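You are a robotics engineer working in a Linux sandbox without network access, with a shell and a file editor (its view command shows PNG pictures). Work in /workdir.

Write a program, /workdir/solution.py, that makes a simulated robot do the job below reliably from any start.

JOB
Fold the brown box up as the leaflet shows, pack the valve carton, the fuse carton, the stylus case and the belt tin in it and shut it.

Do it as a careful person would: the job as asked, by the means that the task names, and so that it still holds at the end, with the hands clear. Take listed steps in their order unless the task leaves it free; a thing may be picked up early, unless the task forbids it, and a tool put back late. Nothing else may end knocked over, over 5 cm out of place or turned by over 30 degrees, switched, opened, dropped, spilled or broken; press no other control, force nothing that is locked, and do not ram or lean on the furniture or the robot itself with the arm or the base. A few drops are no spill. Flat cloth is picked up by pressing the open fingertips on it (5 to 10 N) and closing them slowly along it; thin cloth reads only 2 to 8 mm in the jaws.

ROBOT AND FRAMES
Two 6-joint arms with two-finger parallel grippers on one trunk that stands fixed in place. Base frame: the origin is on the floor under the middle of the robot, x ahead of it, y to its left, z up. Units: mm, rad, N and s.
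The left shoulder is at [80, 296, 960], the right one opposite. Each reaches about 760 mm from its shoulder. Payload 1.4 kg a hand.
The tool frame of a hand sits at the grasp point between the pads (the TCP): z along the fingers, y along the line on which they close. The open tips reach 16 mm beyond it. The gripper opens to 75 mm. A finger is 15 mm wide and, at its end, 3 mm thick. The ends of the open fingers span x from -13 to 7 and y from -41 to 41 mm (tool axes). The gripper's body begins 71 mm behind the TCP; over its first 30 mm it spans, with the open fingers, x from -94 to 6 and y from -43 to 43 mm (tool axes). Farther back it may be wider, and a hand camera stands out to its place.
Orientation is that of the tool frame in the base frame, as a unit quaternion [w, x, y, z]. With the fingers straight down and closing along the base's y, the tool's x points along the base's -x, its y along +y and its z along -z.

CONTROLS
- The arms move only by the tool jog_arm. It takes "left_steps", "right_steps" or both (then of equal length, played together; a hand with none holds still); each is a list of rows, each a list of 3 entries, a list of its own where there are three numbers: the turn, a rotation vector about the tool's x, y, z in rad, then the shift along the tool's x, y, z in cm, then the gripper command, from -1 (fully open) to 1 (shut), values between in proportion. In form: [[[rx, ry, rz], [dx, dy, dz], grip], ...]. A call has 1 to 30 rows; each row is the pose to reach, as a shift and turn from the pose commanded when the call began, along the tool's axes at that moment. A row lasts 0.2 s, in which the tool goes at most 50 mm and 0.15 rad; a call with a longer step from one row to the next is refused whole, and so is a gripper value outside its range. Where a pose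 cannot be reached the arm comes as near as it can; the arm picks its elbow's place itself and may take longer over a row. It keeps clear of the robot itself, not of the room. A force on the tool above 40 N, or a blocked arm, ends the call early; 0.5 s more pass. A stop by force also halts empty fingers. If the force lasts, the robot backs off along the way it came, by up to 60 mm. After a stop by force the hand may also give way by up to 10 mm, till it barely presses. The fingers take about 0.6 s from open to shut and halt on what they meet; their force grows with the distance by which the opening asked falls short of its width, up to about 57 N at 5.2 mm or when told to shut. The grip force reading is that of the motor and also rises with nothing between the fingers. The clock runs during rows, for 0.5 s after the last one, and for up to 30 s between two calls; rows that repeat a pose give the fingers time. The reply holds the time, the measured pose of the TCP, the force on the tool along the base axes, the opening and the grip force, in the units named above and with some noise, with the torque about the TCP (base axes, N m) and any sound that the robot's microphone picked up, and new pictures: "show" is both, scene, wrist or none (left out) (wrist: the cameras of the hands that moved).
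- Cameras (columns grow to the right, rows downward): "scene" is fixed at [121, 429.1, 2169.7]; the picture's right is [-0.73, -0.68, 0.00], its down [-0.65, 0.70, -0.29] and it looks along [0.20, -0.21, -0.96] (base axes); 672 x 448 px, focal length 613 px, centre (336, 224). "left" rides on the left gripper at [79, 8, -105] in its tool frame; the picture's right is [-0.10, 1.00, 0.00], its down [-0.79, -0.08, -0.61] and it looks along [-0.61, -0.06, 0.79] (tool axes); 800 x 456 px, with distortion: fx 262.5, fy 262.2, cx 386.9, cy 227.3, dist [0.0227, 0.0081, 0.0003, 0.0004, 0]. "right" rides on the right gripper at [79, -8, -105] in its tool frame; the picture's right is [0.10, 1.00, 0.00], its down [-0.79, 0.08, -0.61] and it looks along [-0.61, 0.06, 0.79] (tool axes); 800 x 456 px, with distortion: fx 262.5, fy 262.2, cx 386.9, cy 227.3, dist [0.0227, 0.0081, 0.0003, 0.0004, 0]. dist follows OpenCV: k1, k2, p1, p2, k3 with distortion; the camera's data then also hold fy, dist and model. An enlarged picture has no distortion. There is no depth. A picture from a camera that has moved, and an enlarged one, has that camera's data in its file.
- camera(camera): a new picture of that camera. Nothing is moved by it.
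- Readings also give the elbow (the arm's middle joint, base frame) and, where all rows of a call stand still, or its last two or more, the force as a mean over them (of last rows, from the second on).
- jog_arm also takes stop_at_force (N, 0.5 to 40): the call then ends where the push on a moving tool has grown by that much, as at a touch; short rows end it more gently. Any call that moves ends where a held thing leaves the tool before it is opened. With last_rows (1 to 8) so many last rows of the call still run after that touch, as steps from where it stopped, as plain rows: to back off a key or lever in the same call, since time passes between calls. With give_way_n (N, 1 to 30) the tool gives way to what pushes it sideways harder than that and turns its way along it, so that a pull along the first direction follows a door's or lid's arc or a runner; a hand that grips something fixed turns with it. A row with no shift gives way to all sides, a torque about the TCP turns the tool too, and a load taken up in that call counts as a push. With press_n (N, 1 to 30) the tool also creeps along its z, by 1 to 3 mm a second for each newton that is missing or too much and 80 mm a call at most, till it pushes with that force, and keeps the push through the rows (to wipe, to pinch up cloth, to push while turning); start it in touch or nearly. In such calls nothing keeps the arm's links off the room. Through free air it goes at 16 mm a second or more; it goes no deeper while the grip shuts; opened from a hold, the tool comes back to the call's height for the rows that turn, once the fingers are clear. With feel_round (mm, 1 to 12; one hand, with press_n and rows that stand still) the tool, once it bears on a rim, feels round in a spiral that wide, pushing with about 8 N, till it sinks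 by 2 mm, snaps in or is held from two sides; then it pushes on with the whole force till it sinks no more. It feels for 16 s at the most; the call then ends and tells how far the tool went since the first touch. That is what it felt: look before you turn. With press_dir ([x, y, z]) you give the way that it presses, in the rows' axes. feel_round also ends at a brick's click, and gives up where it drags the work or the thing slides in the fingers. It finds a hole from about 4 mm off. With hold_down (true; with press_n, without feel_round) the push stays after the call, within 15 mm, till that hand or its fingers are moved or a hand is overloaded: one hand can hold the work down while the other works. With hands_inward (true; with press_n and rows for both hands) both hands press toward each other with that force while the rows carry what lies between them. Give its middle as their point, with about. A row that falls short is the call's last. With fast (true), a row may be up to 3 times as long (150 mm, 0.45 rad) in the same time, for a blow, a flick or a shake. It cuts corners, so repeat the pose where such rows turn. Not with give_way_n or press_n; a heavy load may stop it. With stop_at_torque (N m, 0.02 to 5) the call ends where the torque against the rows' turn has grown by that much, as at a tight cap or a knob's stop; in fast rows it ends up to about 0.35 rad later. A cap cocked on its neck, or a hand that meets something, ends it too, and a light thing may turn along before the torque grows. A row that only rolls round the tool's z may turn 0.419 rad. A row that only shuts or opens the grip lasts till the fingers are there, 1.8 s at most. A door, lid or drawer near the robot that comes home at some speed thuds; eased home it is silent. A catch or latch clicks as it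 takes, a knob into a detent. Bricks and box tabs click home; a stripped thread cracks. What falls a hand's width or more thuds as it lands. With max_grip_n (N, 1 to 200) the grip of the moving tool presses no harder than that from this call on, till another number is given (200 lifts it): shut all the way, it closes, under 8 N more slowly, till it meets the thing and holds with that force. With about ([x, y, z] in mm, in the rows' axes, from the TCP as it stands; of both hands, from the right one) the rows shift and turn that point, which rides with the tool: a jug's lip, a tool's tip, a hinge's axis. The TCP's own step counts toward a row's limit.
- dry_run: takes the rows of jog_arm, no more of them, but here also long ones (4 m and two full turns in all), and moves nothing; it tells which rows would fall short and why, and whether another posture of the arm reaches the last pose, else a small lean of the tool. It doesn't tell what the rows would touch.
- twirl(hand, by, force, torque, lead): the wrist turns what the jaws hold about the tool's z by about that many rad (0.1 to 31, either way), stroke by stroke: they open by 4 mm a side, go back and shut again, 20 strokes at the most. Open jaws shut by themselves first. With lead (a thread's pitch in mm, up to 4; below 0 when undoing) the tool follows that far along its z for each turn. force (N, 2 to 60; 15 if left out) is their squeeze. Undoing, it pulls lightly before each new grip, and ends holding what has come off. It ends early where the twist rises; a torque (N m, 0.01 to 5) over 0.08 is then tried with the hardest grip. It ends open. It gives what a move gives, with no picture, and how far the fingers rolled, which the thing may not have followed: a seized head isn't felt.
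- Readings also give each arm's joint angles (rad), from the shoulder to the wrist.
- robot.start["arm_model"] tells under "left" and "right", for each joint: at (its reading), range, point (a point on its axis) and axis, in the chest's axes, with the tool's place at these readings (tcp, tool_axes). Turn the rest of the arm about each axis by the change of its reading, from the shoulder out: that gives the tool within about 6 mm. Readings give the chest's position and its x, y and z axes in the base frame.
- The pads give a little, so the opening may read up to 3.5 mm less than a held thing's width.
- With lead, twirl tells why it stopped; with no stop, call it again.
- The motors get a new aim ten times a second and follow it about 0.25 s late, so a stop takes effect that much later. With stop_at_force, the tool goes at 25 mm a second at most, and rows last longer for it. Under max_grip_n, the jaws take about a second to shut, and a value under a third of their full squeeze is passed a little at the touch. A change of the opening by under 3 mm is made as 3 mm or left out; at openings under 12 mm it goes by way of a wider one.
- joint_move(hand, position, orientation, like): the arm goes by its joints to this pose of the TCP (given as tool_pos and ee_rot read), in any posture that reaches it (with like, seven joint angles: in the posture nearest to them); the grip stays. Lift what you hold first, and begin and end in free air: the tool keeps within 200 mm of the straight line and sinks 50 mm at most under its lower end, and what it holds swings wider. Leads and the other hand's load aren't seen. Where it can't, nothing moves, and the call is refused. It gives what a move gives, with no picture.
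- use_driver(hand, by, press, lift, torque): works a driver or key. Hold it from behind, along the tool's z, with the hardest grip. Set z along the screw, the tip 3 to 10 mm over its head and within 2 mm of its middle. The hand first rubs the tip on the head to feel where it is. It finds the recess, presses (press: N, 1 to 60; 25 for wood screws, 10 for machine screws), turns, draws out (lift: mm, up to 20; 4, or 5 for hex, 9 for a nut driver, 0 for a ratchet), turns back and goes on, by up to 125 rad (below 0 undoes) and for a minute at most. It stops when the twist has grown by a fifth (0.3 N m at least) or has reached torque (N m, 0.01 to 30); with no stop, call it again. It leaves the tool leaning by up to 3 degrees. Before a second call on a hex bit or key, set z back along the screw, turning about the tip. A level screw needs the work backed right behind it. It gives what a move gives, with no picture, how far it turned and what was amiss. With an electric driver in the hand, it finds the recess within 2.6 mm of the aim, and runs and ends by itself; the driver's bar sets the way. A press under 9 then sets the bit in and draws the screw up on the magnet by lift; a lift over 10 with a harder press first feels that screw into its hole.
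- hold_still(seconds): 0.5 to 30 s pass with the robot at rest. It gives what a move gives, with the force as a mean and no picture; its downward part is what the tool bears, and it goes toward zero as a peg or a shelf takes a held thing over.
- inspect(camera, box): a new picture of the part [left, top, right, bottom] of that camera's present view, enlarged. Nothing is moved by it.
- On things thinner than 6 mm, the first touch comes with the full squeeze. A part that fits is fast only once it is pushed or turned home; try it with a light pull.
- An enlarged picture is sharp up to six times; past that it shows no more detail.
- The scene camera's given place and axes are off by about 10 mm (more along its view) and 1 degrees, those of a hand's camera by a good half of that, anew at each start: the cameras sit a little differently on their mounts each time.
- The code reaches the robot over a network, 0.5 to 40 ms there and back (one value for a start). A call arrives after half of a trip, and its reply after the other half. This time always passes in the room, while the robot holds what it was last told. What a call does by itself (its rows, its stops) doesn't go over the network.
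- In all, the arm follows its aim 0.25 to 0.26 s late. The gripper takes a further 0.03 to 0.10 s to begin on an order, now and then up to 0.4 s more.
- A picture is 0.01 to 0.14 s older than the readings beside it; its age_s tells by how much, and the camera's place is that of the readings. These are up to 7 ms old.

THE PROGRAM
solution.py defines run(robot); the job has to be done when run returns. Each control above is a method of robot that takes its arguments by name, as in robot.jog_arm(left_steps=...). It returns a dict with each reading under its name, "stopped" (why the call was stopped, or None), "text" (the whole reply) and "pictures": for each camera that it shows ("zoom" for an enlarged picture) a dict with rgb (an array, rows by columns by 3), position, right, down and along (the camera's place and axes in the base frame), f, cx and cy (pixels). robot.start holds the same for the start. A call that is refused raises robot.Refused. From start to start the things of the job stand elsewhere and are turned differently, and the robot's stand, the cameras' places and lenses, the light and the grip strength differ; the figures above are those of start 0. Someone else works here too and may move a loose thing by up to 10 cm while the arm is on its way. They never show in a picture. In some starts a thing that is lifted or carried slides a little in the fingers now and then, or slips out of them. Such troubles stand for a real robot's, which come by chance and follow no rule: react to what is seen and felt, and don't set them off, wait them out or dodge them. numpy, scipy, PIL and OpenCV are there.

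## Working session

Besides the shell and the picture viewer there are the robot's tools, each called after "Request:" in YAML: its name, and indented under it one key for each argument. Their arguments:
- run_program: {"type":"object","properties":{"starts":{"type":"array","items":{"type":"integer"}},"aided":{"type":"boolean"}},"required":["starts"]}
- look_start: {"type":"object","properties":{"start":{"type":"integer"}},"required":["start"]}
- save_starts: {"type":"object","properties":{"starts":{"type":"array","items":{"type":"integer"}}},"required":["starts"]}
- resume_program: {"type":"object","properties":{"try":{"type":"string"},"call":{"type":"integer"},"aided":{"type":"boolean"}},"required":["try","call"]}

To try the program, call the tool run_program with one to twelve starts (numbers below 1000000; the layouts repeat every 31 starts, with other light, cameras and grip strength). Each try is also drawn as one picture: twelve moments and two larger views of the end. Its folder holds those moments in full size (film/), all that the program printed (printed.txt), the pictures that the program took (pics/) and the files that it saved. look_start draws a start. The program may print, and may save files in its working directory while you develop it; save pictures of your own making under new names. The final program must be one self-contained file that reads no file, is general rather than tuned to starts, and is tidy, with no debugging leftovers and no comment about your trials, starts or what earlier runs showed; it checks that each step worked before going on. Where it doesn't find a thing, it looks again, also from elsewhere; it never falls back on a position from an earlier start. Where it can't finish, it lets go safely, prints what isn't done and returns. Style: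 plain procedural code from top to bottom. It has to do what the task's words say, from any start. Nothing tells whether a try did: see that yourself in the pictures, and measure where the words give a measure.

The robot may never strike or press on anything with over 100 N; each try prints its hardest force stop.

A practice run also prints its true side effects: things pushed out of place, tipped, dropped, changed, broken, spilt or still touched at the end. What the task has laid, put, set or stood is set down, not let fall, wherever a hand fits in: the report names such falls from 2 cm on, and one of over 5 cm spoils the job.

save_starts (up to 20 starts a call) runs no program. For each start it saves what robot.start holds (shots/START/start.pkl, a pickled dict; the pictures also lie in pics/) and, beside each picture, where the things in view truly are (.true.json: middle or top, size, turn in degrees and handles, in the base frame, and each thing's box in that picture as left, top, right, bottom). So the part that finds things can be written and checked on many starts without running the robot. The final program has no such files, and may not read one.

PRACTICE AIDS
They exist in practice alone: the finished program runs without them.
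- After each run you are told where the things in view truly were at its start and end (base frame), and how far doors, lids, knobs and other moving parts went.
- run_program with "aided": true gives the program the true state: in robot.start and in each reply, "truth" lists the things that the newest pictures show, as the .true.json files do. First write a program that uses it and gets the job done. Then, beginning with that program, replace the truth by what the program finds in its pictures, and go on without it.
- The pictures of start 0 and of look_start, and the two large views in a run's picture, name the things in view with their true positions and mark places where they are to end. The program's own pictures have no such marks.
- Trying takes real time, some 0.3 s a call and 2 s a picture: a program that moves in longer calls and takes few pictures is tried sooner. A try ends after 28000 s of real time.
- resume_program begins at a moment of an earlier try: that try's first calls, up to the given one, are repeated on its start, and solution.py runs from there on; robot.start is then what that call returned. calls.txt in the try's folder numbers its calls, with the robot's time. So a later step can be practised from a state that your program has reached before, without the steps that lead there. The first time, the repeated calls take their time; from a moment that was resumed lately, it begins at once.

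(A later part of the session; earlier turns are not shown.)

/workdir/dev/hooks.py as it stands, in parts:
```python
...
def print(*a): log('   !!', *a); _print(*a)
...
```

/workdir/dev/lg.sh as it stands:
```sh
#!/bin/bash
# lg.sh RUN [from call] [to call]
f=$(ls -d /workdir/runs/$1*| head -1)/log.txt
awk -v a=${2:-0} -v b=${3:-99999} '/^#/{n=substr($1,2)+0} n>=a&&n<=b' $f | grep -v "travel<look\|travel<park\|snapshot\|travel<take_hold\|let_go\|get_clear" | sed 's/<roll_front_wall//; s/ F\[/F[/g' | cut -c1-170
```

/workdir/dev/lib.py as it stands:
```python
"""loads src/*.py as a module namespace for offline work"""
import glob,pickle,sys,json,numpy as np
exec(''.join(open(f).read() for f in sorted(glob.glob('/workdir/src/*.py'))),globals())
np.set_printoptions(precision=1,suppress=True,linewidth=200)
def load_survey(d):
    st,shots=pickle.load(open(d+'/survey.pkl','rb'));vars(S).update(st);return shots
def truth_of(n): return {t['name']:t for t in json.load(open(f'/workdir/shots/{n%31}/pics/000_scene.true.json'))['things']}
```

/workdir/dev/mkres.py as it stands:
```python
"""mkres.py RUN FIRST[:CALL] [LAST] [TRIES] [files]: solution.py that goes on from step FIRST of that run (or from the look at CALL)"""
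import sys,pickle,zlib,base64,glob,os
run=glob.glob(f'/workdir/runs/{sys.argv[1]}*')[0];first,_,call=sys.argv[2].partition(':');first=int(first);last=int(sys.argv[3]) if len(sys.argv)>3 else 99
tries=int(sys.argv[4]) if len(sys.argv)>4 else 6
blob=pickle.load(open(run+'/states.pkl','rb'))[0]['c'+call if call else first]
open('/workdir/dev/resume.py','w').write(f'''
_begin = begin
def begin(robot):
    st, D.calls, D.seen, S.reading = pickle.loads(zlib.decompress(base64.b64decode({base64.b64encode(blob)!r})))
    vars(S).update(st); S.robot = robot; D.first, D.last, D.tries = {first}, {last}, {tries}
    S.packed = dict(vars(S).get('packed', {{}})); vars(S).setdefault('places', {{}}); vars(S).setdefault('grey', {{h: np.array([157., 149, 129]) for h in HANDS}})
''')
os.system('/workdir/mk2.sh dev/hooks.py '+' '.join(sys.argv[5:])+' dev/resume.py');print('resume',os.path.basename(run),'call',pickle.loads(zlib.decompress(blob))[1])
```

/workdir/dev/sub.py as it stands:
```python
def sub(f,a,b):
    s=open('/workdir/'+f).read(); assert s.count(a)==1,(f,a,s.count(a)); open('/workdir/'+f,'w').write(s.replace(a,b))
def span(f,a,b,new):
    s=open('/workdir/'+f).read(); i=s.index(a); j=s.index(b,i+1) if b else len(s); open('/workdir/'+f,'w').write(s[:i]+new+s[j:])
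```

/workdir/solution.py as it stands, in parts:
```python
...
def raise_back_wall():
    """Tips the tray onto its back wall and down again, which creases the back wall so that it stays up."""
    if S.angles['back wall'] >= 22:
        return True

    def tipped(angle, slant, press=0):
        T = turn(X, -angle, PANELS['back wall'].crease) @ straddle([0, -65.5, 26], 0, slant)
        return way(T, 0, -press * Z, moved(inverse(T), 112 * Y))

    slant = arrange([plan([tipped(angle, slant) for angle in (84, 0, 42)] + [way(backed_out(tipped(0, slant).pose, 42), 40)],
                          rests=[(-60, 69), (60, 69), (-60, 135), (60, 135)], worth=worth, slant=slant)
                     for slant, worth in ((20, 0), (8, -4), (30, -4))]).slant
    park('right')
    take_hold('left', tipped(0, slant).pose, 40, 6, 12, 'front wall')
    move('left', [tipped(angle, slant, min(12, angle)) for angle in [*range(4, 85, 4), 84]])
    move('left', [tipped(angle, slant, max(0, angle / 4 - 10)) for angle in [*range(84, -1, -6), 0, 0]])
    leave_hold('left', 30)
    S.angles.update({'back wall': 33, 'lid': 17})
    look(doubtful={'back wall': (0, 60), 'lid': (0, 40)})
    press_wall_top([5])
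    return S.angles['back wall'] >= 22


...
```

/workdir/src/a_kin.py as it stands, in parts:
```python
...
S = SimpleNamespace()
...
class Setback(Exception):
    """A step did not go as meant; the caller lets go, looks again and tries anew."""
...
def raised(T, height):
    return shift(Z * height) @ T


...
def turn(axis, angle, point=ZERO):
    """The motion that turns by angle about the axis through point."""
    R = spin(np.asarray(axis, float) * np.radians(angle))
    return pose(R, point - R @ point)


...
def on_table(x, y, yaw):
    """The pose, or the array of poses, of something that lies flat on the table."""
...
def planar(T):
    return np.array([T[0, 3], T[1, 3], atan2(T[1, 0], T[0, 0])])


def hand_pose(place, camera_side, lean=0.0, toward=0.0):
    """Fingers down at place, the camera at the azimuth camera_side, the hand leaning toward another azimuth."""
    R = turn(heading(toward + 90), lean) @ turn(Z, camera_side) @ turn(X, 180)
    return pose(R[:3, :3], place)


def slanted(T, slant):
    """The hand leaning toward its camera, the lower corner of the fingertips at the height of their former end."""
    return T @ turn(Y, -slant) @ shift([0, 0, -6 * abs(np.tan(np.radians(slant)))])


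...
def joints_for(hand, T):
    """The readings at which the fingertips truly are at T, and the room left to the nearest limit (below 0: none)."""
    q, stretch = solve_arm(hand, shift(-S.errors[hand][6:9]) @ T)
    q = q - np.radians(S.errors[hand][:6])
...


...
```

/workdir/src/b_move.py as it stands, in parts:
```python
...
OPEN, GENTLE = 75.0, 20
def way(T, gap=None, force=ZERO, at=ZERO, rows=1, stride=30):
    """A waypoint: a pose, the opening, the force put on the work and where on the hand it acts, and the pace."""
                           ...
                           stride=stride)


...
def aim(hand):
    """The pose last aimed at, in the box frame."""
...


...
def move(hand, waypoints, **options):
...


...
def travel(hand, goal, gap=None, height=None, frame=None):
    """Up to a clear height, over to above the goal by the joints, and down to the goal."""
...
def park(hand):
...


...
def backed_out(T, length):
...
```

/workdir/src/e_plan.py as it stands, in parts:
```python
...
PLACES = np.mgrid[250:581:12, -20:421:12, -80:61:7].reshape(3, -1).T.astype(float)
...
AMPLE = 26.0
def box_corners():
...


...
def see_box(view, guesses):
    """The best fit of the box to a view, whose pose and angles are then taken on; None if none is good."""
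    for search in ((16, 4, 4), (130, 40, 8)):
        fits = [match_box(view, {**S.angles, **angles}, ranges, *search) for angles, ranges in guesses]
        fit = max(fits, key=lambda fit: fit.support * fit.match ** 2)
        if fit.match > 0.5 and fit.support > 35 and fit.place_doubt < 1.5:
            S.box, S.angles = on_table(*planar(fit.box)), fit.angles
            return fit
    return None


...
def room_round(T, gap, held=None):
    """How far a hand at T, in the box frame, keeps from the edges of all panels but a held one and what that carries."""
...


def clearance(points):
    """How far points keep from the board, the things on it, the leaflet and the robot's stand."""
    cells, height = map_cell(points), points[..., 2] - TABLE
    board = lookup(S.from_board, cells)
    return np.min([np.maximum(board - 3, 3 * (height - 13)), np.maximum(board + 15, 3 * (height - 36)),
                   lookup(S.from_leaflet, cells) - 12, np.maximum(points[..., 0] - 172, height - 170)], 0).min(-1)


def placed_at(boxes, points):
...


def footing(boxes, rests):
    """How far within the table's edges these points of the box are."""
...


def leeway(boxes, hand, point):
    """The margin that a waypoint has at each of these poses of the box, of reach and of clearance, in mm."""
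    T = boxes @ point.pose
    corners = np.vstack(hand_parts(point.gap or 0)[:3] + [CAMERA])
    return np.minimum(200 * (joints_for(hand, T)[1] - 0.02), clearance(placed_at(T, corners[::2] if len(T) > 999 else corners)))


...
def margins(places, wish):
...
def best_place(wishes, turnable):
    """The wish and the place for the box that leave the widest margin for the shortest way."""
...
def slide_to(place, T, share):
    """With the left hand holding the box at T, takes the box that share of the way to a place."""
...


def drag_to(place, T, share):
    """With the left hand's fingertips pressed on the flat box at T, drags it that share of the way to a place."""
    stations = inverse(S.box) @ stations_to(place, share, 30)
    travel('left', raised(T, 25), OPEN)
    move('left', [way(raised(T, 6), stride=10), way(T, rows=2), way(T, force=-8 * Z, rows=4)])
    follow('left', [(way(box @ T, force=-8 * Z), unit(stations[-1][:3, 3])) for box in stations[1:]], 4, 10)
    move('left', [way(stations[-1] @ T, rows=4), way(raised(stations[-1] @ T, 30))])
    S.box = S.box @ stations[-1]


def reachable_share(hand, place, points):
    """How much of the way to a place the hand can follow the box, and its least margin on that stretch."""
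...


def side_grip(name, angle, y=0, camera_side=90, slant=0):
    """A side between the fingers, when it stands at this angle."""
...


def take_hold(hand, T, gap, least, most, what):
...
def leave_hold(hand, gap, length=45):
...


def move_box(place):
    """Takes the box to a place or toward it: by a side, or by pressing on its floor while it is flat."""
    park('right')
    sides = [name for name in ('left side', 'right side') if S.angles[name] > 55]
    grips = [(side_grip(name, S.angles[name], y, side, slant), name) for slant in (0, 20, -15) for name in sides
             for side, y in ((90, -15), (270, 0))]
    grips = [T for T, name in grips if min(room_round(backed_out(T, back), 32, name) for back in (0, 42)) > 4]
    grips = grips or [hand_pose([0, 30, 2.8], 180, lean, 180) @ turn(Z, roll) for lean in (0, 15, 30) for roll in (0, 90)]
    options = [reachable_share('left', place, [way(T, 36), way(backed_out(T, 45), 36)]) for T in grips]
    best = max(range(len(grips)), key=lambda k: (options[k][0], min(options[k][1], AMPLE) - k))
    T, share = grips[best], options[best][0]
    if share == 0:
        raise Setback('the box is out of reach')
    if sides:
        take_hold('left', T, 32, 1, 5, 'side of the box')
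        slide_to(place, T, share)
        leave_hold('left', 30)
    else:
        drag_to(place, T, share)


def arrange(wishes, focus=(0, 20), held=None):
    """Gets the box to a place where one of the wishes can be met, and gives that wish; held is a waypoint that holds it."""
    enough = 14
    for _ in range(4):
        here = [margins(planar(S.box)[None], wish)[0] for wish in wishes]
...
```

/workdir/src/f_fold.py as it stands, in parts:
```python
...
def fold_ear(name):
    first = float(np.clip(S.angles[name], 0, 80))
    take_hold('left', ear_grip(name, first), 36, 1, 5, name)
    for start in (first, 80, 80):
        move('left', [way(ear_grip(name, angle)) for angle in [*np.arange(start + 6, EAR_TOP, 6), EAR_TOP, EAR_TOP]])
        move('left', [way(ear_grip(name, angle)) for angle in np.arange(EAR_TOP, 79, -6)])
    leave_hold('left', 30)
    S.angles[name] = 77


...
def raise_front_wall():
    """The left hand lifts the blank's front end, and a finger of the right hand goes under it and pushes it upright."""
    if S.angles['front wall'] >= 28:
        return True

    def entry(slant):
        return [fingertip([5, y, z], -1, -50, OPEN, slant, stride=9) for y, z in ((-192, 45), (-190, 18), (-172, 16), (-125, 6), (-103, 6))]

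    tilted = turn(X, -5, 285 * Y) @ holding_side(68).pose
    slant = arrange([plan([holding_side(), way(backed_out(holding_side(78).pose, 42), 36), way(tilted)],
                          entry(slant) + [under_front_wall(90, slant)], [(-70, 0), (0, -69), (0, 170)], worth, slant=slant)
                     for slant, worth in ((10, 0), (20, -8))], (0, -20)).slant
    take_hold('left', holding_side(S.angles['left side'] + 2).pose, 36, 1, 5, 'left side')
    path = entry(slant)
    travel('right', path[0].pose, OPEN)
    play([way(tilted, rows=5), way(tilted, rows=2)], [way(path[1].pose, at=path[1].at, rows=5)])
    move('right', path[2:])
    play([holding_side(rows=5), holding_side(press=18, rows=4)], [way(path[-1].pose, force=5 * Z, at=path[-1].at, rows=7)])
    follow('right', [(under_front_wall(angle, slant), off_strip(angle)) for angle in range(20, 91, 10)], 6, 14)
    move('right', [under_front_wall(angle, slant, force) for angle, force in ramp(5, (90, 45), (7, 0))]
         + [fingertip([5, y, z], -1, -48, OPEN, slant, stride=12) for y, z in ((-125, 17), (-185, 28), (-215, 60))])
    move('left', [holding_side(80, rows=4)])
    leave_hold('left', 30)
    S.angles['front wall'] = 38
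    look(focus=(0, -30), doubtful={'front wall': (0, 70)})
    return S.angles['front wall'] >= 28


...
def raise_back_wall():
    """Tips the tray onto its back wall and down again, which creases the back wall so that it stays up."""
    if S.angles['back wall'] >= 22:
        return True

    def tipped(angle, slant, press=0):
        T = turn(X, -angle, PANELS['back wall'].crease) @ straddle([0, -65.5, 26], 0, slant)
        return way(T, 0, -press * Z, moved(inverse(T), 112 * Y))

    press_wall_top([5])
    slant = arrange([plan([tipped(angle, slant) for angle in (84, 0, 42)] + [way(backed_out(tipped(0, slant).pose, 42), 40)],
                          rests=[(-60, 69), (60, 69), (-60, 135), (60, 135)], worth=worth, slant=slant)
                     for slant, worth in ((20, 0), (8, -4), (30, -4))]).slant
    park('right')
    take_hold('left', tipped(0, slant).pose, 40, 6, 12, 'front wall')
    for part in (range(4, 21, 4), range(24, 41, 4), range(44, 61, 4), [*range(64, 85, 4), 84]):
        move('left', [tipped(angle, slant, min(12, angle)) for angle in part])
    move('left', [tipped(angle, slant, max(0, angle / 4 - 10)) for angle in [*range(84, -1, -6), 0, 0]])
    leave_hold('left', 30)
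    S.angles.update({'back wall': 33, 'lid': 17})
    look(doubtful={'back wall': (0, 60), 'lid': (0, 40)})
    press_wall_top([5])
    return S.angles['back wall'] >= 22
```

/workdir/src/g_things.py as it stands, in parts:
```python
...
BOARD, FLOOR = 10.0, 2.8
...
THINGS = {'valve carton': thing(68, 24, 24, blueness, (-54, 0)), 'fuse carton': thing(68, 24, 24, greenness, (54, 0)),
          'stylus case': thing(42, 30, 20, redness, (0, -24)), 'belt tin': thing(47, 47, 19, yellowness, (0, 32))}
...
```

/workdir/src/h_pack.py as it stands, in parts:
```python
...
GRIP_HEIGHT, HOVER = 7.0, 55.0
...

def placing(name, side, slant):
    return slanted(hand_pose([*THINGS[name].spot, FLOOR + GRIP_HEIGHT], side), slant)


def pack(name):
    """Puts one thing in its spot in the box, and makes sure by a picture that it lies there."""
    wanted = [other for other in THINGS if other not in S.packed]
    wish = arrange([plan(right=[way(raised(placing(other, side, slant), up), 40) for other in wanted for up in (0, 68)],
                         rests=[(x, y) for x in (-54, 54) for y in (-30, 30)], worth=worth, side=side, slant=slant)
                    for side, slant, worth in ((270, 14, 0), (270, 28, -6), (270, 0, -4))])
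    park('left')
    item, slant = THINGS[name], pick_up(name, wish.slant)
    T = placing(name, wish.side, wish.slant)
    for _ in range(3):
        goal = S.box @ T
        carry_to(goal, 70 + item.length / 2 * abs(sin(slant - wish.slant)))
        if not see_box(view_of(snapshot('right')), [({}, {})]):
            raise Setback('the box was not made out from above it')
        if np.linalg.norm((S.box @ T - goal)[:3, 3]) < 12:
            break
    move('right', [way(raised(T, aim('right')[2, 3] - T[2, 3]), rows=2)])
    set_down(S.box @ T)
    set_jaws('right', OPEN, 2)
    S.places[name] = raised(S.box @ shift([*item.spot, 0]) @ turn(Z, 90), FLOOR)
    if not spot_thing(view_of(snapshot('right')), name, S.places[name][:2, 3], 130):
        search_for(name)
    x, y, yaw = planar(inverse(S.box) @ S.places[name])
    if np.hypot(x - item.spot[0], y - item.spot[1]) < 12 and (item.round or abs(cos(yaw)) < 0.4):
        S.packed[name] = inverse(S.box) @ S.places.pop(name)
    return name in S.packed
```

View /workdir/runs/078_start2/film.png

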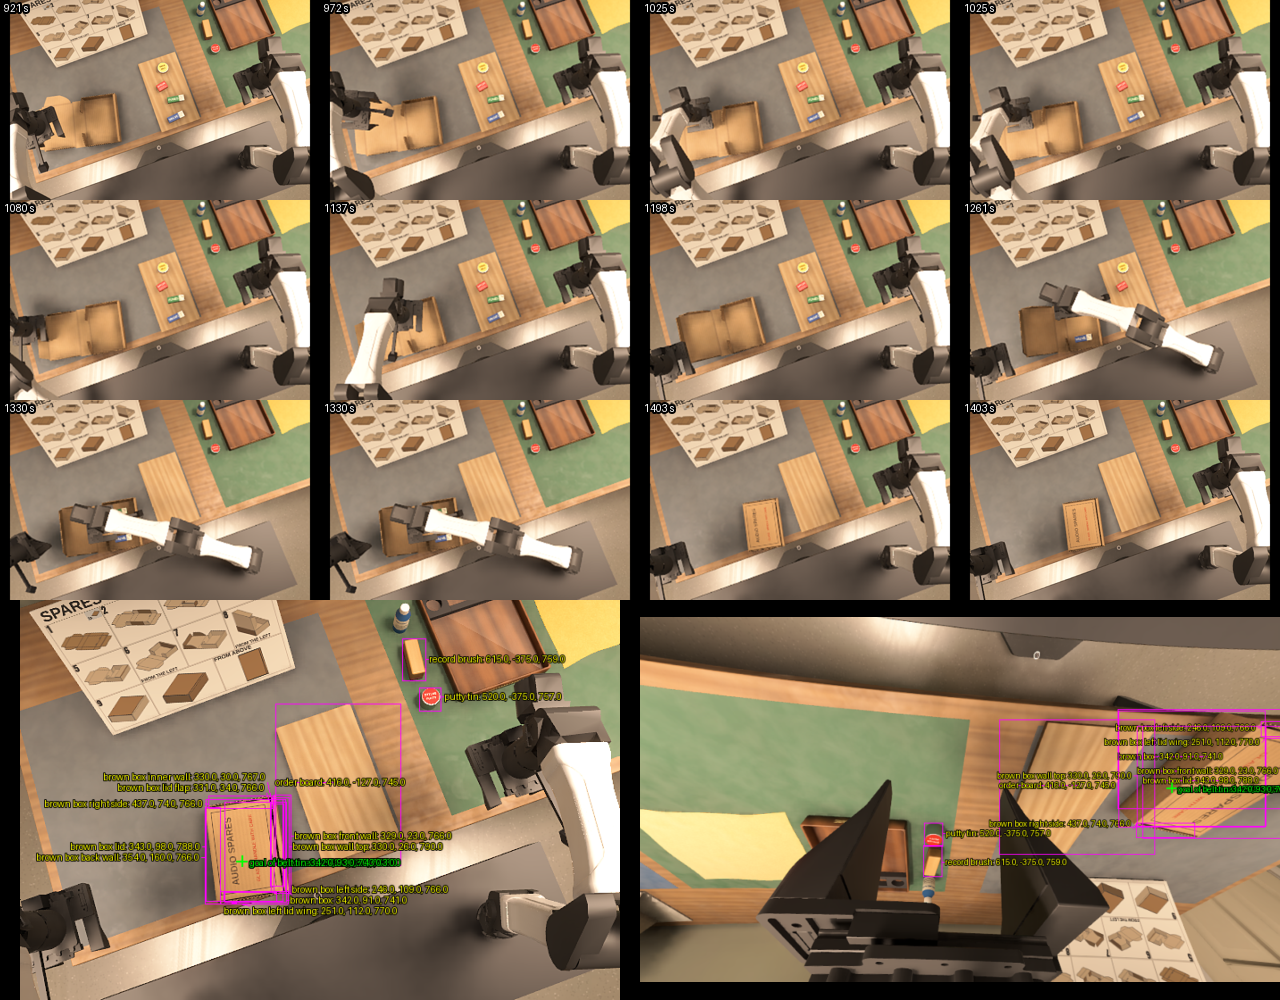

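```bash
cd /workdir
cat > dev/t_plan_more.py <<'EOF'
import os
if os.environ.get('WHY'):
    _arr2=arrange
    def arrange(w,*a,**k):
        who=sys._getframe(1).f_code.co_name
        if who in os.environ['WHY'].split(','):
            print(who,'here',planar(S.box),'near',S.near_edge,'left',S.left_edge)
            for wish in w:
                m=margins(PLACES,wish);i=m.argmax();B=on_table(*PLACES[i:i+1].T)
                print('  best',PLACES[i],f'{m[i]:.0f} foot {footing(B,wish.rests)[0]:.0f} boxclear {clearance(placed_at(B,box_corners()))[0]:.0f}',[(h[0],round(200*(joints_for(h,B[0]@p.pose)[1]-.02)),round(leeway(B,h,p)[0])) for h,p in wish.ways])
            print('  chosen',best_place(w,True)[1:])
        return _arr2(w,*a,**k)
EOF
export OMP_NUM_THREADS=1 OPENBLAS_NUM_THREADS=1
(WHY=roll_front_wall python3 dev/t_plan.py 12 14 1 > /tmp/p0.txt &); WHY=pack python3 dev/t_plan.py 0 0 | head -7;  WHY=fold_flap,raise_flap python3 dev/t_plan.py 26 | tail -14 | cut -c1-250; sleep 12; cat /tmp/p0.txt | cut -c1-420
```

```text
pack here [514. 196. -10.] near 340.0 left 608.0
  best [442. 124.  -3.] -15 foot 41 boxclear -5 [('r', 20, 20), ('r', -15, -15), ('r', -205, -205), ('r', -240, -240), ('r', -27, -27), ('r', -62, -62), ('r', -166, -166), ('r', -200, -200)]
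  best [406. 136. -66.] 3 foot 11 boxclear 3 [('r', 47, 47), ('r', 16, 16), ('r', 205, 3), ('r', 175, 98), ('r', 190, 41), ('r', 159, 54), ('r', 56, 56), ('r', 25, 25)]
  best [394. 136.  18.] -15 foot -13 boxclear 15 [('r', -15, -15), ('r', -48, -48), ('r', -299, -299), ('r', -331, -331), ('r', -101, -101), ('r', -133, -133), ('r', -217, -217), ('r', -250, -250)]
  chosen (array([406., 136., -10.]), np.float64(1.610936007332839))
pack here [406. 136. -10.] near 340.0 left 608.0
  best [406. 100. -66.] -15 foot 11 boxclear -13 [('r', 114, -15), ('r', 80, 80), ('r', 115, 7), ('r', 80, 79), ('r', -35, -35), ('r', -70, -70)]
    arrange [370. 412. -24.] 22 moved {'worth': 0} None
raise_flap here [370. 412. -24.] near 192.0 left 552.0
  best [322. 220. -10.] 26 foot 107 boxclear 23 [('l', 132, 62), ('l', 103, 103), ('l', 132, 62), ('l', 72, 38), ('l', 73, 38), ('l', 77, 54)]
  best [322. 220.  -3.] 26 foot 103 boxclear 26 [('l', 82, 54), ('l', 79, 79), ('l', 82, 54), ('l', 80, 26), ('l', 81, 26), ('l', 83, 42)]
  chosen (array([334., 412., -10.]), np.float64(26.0))
    arrange [348.4 412.  -15.6] 14 moved {'worth': 0} ('right side', 270)
fold_flap here [348.4 412.  -15.6] near 192.0 left 552.0
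  best [322. 232. -10.] 26 foot 107 boxclear 25 [('l', 28, 28), ('l', 50, 34), ('l', 47, 26), ('l', 45, 30), ('l', 46, 34), ('l', 51, 42)]
  best [322. 400. -10.] 26 foot 58 boxclear 25 [('l', 29, 29), ('l', 51, 32), ('l', 47, 26), ('l', 45, 26), ('l', 47, 32), ('l', 51, 40)]
  best [322. 220. -10.] 26 foot 107 boxclear 23 [('l', 63, 38), ('l', 85, 42), ('l', 83, 38), ('l', 79, 38), ('l', 80, 46), ('l', 84, 58)]
  best [322. 220. -10.] 26 foot 107 boxclear 23 [('l', 67, 26), ('l', 89, 30), ('l', 87, 22), ('l', 83, 26), ('l', 83, 33), ('l', 87, 41)]
  chosen (array([322., 412., -10.]), np.float64(26.0))
Not done: fold the right side up; fold the ears in; raise the front wall; roll the front wall over the ears; lock the tabs; fold the left wing; fold the right wing; fold the lid's flap; raise the back wall; pack the valve carton; pack the fuse carton
26 | 24* 23v 22*|14* <fold the right side up: the box is out of reach> [54, 401] 21s
roll_front_wall here [406. 316.  11.] near 244.0 left 608.0
  best [334. 220. -10.] -6 foot 15 boxclear 45 [('l', 46, 2), ('l', 2, -14), ('r', 112, -9), ('r', 118, -8), ('r', 149, 0), ('r', 171, 11), ('r', 167, 3), ('r', 175, 21), ('r', 174, 17), ('r', 172, 12), ('r', 35, 28), ('r', 28, 28), ('r', 159, 23), ('r', -1, -1)]
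  best [382. 196.  18.] 1 foot 65 boxclear 15 [('l', 76, 29), ('l', 43, -7), ('r', 152, 52), ('r', 154, -3), ('r', 166, 1), ('r', 211, 49), ('r', 181, 43), ('r', 142, 58), ('r', 203, 61), ('r', 220, 55), ('r', 52, 52), ('r', 46, 46), ('r', 121, 73), ('r', 22, 22)]
  chosen (array([334., 220., -10.]), np.float64(-5.865444808875168))
Not done: roll the front wall over the ears; lock the tabs; fold the left wing; fold the right wing; fold the lid's flap; raise the back wall; pack the valve carton; pack the fuse carton; pack the stylus case; pack the belt tin; shut the lid.
12 | 26 26 26*|26 26v 26|26*|14*v|<roll the front wall over the ears: there is no room for the next step>  13s
roll_front_wall here [394. 292.  11.] near 240.0 left 616.0
  best [334. 196. -10.] -6 foot 19 boxclear 45 [('l', 74, 2), ('l', 39, -14), ('r', 100, -9), ('r', 105, -8), ('r', 135, 0), ('r', 177, 11), ('r', 151, 3), ('r', 180, 21), ('r', 180, 17), ('r', 178, 12), ('r', 95, 28), ('r', 88, 28), ('r', 178, 23), ('r', 60, 28)]
  best [370. 208.   4.] 1 foot 54 boxclear 50 [('l', 80, 33), ('l', 47, -1), ('r', 168, 52), ('r', 171, 1), ('r', 191, 1), ('r', 223, 51), ('r', 204, 43), ('r', 192, 61), ('r', 231, 64), ('r', 225, 55), ('r', 61, 60), ('r', 55, 55), ('r', 162, 61), ('r', 28, 28)]
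  chosen (array([334., 220., -10.]), np.float64(-5.865444808875168))
Not done: roll the front wall over the ears; lock the tabs; fold the left wing; fold the right wing; fold the lid's flap; raise the back wall; pack the valve carton; pack the fuse carton; pack the stylus case; pack the belt tin; shut the lid.
14 | 26* 24 26*|26 26v 26|26*|2*|<roll the front wall over the ears: there is no room for the next step>  17s
roll_front_wall here [406. 292.   4.] near 248.0 left 564.0
  best [370. 184. -17.] 12 foot 49 boxclear 55 [('l', 45, 41), ('l', 12, 12), ('r', 94, -6), ('r', 100, -3), ('r', 132, 10), ('r', 164, 27), ('r', 150, 15), ('r', 167, 44), ('r', 166, 38), ('r', 164, 30), ('r', 76, 57), ('r', 70, 57), ('r', 165, 49), ('r', 41, 41)]
  best [382. 184. -17.] 13 foot 61 boxclear 55 [('l', 44, 44), ('l', 13, 13), ('r', 83, -9), ('r', 89, -7), ('r', 123, 7), ('r', 155, 23), ('r', 140, 11), ('r', 160, 38), ('r', 159, 32), ('r', 156, 25), ('r', 97, 49), ('r', 90, 49), ('r', 158, 42), ('r', 61, 48)]
  chosen (array([370., 184., -17.]), np.float64(11.597912593019572))
1 | 26* 26 26*|26 26v 26|26*|13*|-6*|26|26 26 24 26|26* 23v 26* 26|26 26 26|22 26* 26|26v g26/s28/l0|26v g26/s28/l0|26 g26/s14/l0|26 g26/s14/l0|26*  26s
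```

```bash
cd /workdir; python3 - <<'EOF'
exec(open('/workdir/dev/sub.py').read())
f='src/f_fold.py'
span(f,"    for part in (range(4, 21","    leave_hold('left', 30)\n    S.angles.update({'back wall': 33","""    move('left', [tipped(angle, slant, min(12, angle)) for angle in [*range(4, 85, 4), 84]])
    move('left', [tipped(angle, slant, max(0, angle / 4 - 10)) for angle in [*range(84, -1, -6), 0, 0]])
    move('left', [way(tipped(0, slant).pose, force=-16 * Z, rows=3)])
    for lean in (5, 10, 15, 20):
        move('left', [way(turn(X, -lean, [0, -65.5, 30]) @ tipped(0, slant).pose, force=-16 * Z, rows=3)])
    move('left', [way(aim('left'), 24, rows=6)])
""")
f='src/e_plan.py'
sub(f,"placed_at(T, corners[::2] if len(T) > 999 else corners)","placed_at(T, corners)")
sub(f,"np.maximum(board + 15, 3 * (height - 36))","np.maximum(board + 22, 3 * (height - 32))")
sub(f,"height - 170)","height - 140)")
sub(f,"key=lambda fit: fit.support * fit.match ** 2)","key=lambda fit: fit.match * fit.support ** 0.15)")
sub(f,"if fit.match > 0.5 and fit.support > 35 and fit.place_doubt < 1.5:","if fit.match > 0.5 and fit.support > (20 if fit.match > 0.75 else 35) and fit.place_doubt < 1.8:")
span(f,'def move_box(','def arrange(','''def move_box(place):
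    """Takes the box to a place or toward it: by a side that is up, or else by pressing on its floor."""
    park('right')
    sides = [name for name in ('left side', 'right side') if S.angles[name] > 55]
    grips = [(side_grip(name, S.angles[name], y, side, slant), 32, name) for slant in (0, 20, -15) for name in sides
             for side, y in ((90, -15), (270, 0))]
    if not S.packed:
        grips += [(hand_pose([0, 10, 2.8], 180, lean, 180) @ turn(Z, roll), OPEN, None) for lean in (0, 15, 30) for roll in (0, 90)]
    best = (0, -np.inf)
    for rank, (T, gap, side) in enumerate(grips):
        if min(room_round(backed_out(T, back), gap, side) for back in (0, 42)) > 4:
            share, margin = reachable_share('left', place, [way(T, gap), way(backed_out(T, 45), gap)])
            best = max(best, (share * (1 if side else 0.6), min(margin, AMPLE) - rank, share, T, side), key=lambda option: option[:2])
    if best[0] == 0:
        raise Setback('the box is out of reach')
    share, T, side = best[2:]
    if side:
        take_hold('left', T, 32, 1, 5, side)
        slide_to(place, T, share)
        leave_hold('left', 30)
    else:
        drag_to(place, T, share)


''')
sub(f,"travel('left', raised(T, 25), OPEN)\n    move('left', [way(raised(T, 6), stride=10)","travel('left', backed_out(T, 42), OPEN)\n    move('left', [way(raised(T, 6), stride=10)")
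f='src/h_pack.py'
sub(f,"""    return slanted(hand_pose([*THINGS[name].spot, FLOOR + GRIP_HEIGHT], side), slant)""",
"""    \"\"\"The hand over a thing's spot, its camera toward the front, slanted no more than the front wall allows.\"\"\"
    x, y = THINGS[name].spot
    return slanted(hand_pose([x, y, FLOOR + GRIP_HEIGHT], 270), min(slant, 40 + y / 2))""")
s=open(f).read().replace("placing(name, side, slant)","placing(name, slant)").replace("placing(other, side, slant), up), 40) for other in wanted for up in (0, 68)","placing(other, slant), up), 40) for other in wanted for up in (0, 55)").replace("side=side, slant=slant","slant=slant").replace("for side, slant, worth in ((270, 14, 0), (270, 28, -6), (270, 0, -4))","for slant, worth in ((14, 0), (28, -5), (38, -12))").replace("wish.side, ","");open(f,'w').write(s)
EOF
python3 dev/mkres.py 078 10:467 10 1; export OMP_NUM_THREADS=1 OPENBLAS_NUM_THREADS=1; (python3 dev/t_plan.py 0 12 14 26 1 6 19 4 10 28 > /tmp/p0.txt 2>&1 &)
```

```text
resume 078_start2 call 467
```

Request:
resume_program:
  try: "078_start2"
  call: 467
  aided: true

```text
start 2: the program ran to its end; ended at 1200 s after 25 calls; force stops 0; side effects: none; picture: runs/079_start2/film.png
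truly, at the start (base frame, mm): brown box middle [432.0, 160.0, 741.0], turned 8.0 degrees; valve carton middle [302.0, -117.0, 762.0], turned -84.0 degrees; brown box inside top [432.0, 162.0, 743.0], turned 8.0 degrees; fuse carton middle [371.0, -142.0, 762.0], turned -99.0 degrees; stylus case middle [442.0, -107.0, 760.0], turned -78.0 degrees; belt tin middle [516.0, -137.0, 759.0], turned -90.0 degrees; brown box left side middle [313.0, 143.0, 741.0], turned to 0.0 degrees (shut 90.0, open 0.0); brown box left front ear middle [327.0, 49.0, 741.0], turned to -0.0 degrees (shut 90.0, open 0.0); brown box left back ear middle [300.0, 235.0, 741.0], turned to 0.0 degrees (shut 90.0, open 0.0); brown box front wall middle [446.0, 68.0, 741.0], turned to -0.0 degrees (shut 90.0, open 0.0); brown box wall top middle [449.0, 40.0, 741.0], turned to -0.0 degrees (shut 90.0, open 0.0); brown box back wall middle [419.0, 252.0, 741.0], turned to -0.0 degrees (shut 90.0, open 0.0); brown box inner wall middle [453.0, 14.0, 741.0], turned to -0.0 degrees (shut 90.0, open 0.0); brown box left lid wing middle [298.0, 327.0, 741.0], turned to 0.0 degrees (shut 90.0, open 0.0); putty tin middle [520.0, -375.0, 757.0], turned -100.0 degrees; brown box lid middle [407.0, 339.0, 741.0], turned to -0.0 degrees (shut 90.0, open 0.0)
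truly, at the end (base frame, mm): brown box middle [368.0, 179.0, 741.0], turned -2.0 degrees; valve carton middle [302.0, -117.0, 762.0], turned -84.0 degrees; brown box inside top [368.0, 181.0, 743.0], turned -2.0 degrees; fuse carton middle [371.0, -142.0, 762.0], turned -99.0 degrees; stylus case middle [442.0, -107.0, 760.0], turned -78.0 degrees; belt tin middle [516.0, -137.0, 759.0], turned -90.0 degrees; brown box left lid wing middle [281.0, 324.0, 828.0], turned to 89.4 degrees (shut 90.0, open 0.0); brown box lid flap middle [375.0, 370.0, 881.0], turned to 54.1 degrees (shut 90.0, open 0.0); brown box lid middle [374.0, 332.0, 814.0], turned to 18.2 degrees (shut 90.0, open 0.0); brown box left back ear middle [300.0, 251.0, 766.0], turned to 83.0 degrees (shut 90.0, open 0.0); brown box right lid wing middle [464.0, 317.0, 828.0], turned to 94.3 degrees (shut 90.0, open 0.0); brown box back wall middle [371.0, 269.0, 754.0], turned to 30.3 degrees (shut 90.0, open 0.0); brown box left side middle [271.0, 183.0, 766.0], turned to 88.9 degrees (shut 90.0, open 0.0); brown box right back ear middle [441.0, 245.0, 766.0], turned to 83.0 degrees (shut 90.0, open 0.0); brown box left front ear middle [297.0, 116.0, 766.0], turned to 89.6 degrees (shut 90.0, open 0.0); brown box wall top middle [365.0, 113.0, 790.0], turned to 82.4 degrees (shut 90.0, open 0.0)
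truly, parts that move: brown box left side turns from 90 (shut) to 0 (open) degrees: 0 at the start, 0 to 89.1 on the way, 88.9 at the end; brown box left front ear turns from 90 (shut) to 0 (open) degrees: -0 at the start, -0 to 90.6 on the way, 89.6 at the end; brown box left back ear turns from 90 (shut) to 0 (open) degrees: 0 at the start, 0 to 89.2 on the way, 83 at the end; brown box front wall turns from 90 (shut) to 0 (open) degrees: -0 at the start, -0 to 90.6 on the way, 89.4 at the end; brown box wall top turns from 90 (shut) to 0 (open) degrees: -0 at the start, -0 to 86.7 on the way, 82.4 at the end; brown box back wall turns from 90 (shut) to 0 (open) degrees: -0 at the start, -0.2 to 85.5 on the way, 30.3 at the end; brown box inner wall turns from 90 (shut) to 0 (open) degrees: -0 at the start, -0 to 109.6 on the way, 96.6 at the end; brown box left lid wing turns from 90 (shut) to 0 (open) degrees: 0 at the start, 0 to 89.5 on the way, 89.4 at the end
10:24 real 64s cpu 3s
```

```bash
cd /workdir; dev/lg.sh 079; cat /tmp/p0.txt | sed 's/g26\/s14\/l0/g/g' | cut -c1-330
```

```text
== 10 raise the back wall
   PLAN [372 170 -3] margin 26 worth 0 
#469 travel<press_wall_top R d[-1 -2 -1]F[1 0 0] g0.0/38
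#470 press_wall_top<raise_back_wall R d[-3 0 -2]F[-2 -4 16] g0.0/39 brown[369 169 741 -3 0] WT86 IW93
#471 press_wall_top<raise_back_wall R d[-4 0 1]F[1 1 -1] g0.0/39
   PLAN [372 170 -3] margin 24 worth 0 
#474 take_hold<raise_back_wall L d[-2 2 -2]F[-2 2 0] g39.6/0
#475 set_jaws<clamp L d[0 0 -2]F[0 -0 0] g8.9/50 brown[369 173 742 -3 0]
#476 raise_back_wall L d[1 0 -2]F[1 1 7] g8.5/50 brown[380 233 810 1 85] WT71 IW109 BW86 LID19 LB89
#477 raise_back_wall L d[-1 0 -0]F[-2 2 -0] g8.5/50 brown[368 174 742 -3 0] LB83 RB83 BW33
#478 raise_back_wall L d[-3 1 -3]F[2 -3 15] g8.5/50
#479 raise_back_wall L d[-3 1 -3]F[2 -6 13] g9.2/50 WT73 IW107
#480 raise_back_wall L d[-3 1 -4]F[2 -7 14] g10.7/50 WT79 IW101 BW31
#481 raise_back_wall L d[-3 4 -4]F[-0 -6 17] g12.6/50 brown[367 178 741 -3 0] WT81 IW99 HEARD click, click
#482 raise_back_wall L d[-4 4 -5]F[-0 -6 16] g14.8/50
#483 raise_back_wall L d[-4 3 -2]F[-3 -0 -2] g25.2/0 brown[368 180 741 -2 0]
#485 leave_hold<raise_back_wall L d[-2 1 -1]F[3 -2 -2] g30.3/0
   fit match 0.88 support 99 doubt 0.5 {'BW': (31, 2.1), 'LID': (18, 2.5)}
   LOOK [373 182 -2] err [5 0 0] LF96/91 RB76/83 IW95/99 FW87/91 WT85/81
   PLAN [373 182 -2] margin 26 worth 0 
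#489 travel<press_wall_top R d[-1 -0 -2]F[1 -0 2] g0.0/38
#490 press_wall_top<raise_back_wall R d[-2 1 -3]F[-1 -3 15] g0.0/38 IW97
#491 press_wall_top<raise_back_wall R d[-5 -2 -0]F[1 1 -2] g0.0/39
   !! 10:24 real 64s cpu 3s
```

```bash
cd /workdir; cat /tmp/p0.txt; ls; wc -l src/*; cat mk2.sh
```

```text
__pycache__
dev
fit0.py
geo.py
mk.sh
mk2.sh
pics
rect0.py
runs
shots
solution.py
src
start0
tools_truth.py
  219 src/a_kin.py
  222 src/b_move.py
  273 src/c_box.py
  232 src/d_survey.py
  234 src/e_plan.py
  398 src/f_fold.py
  107 src/g_things.py
  137 src/h_pack.py
   85 src/i_shut.py
   84 src/z_run.py
 1991 total
#!/bin/bash
cd /workdir; cat src/*.py "$@" > solution.py; python3 -m py_compile solution.py; python3 -m pyflakes solution.py 2>/dev/null | head
```

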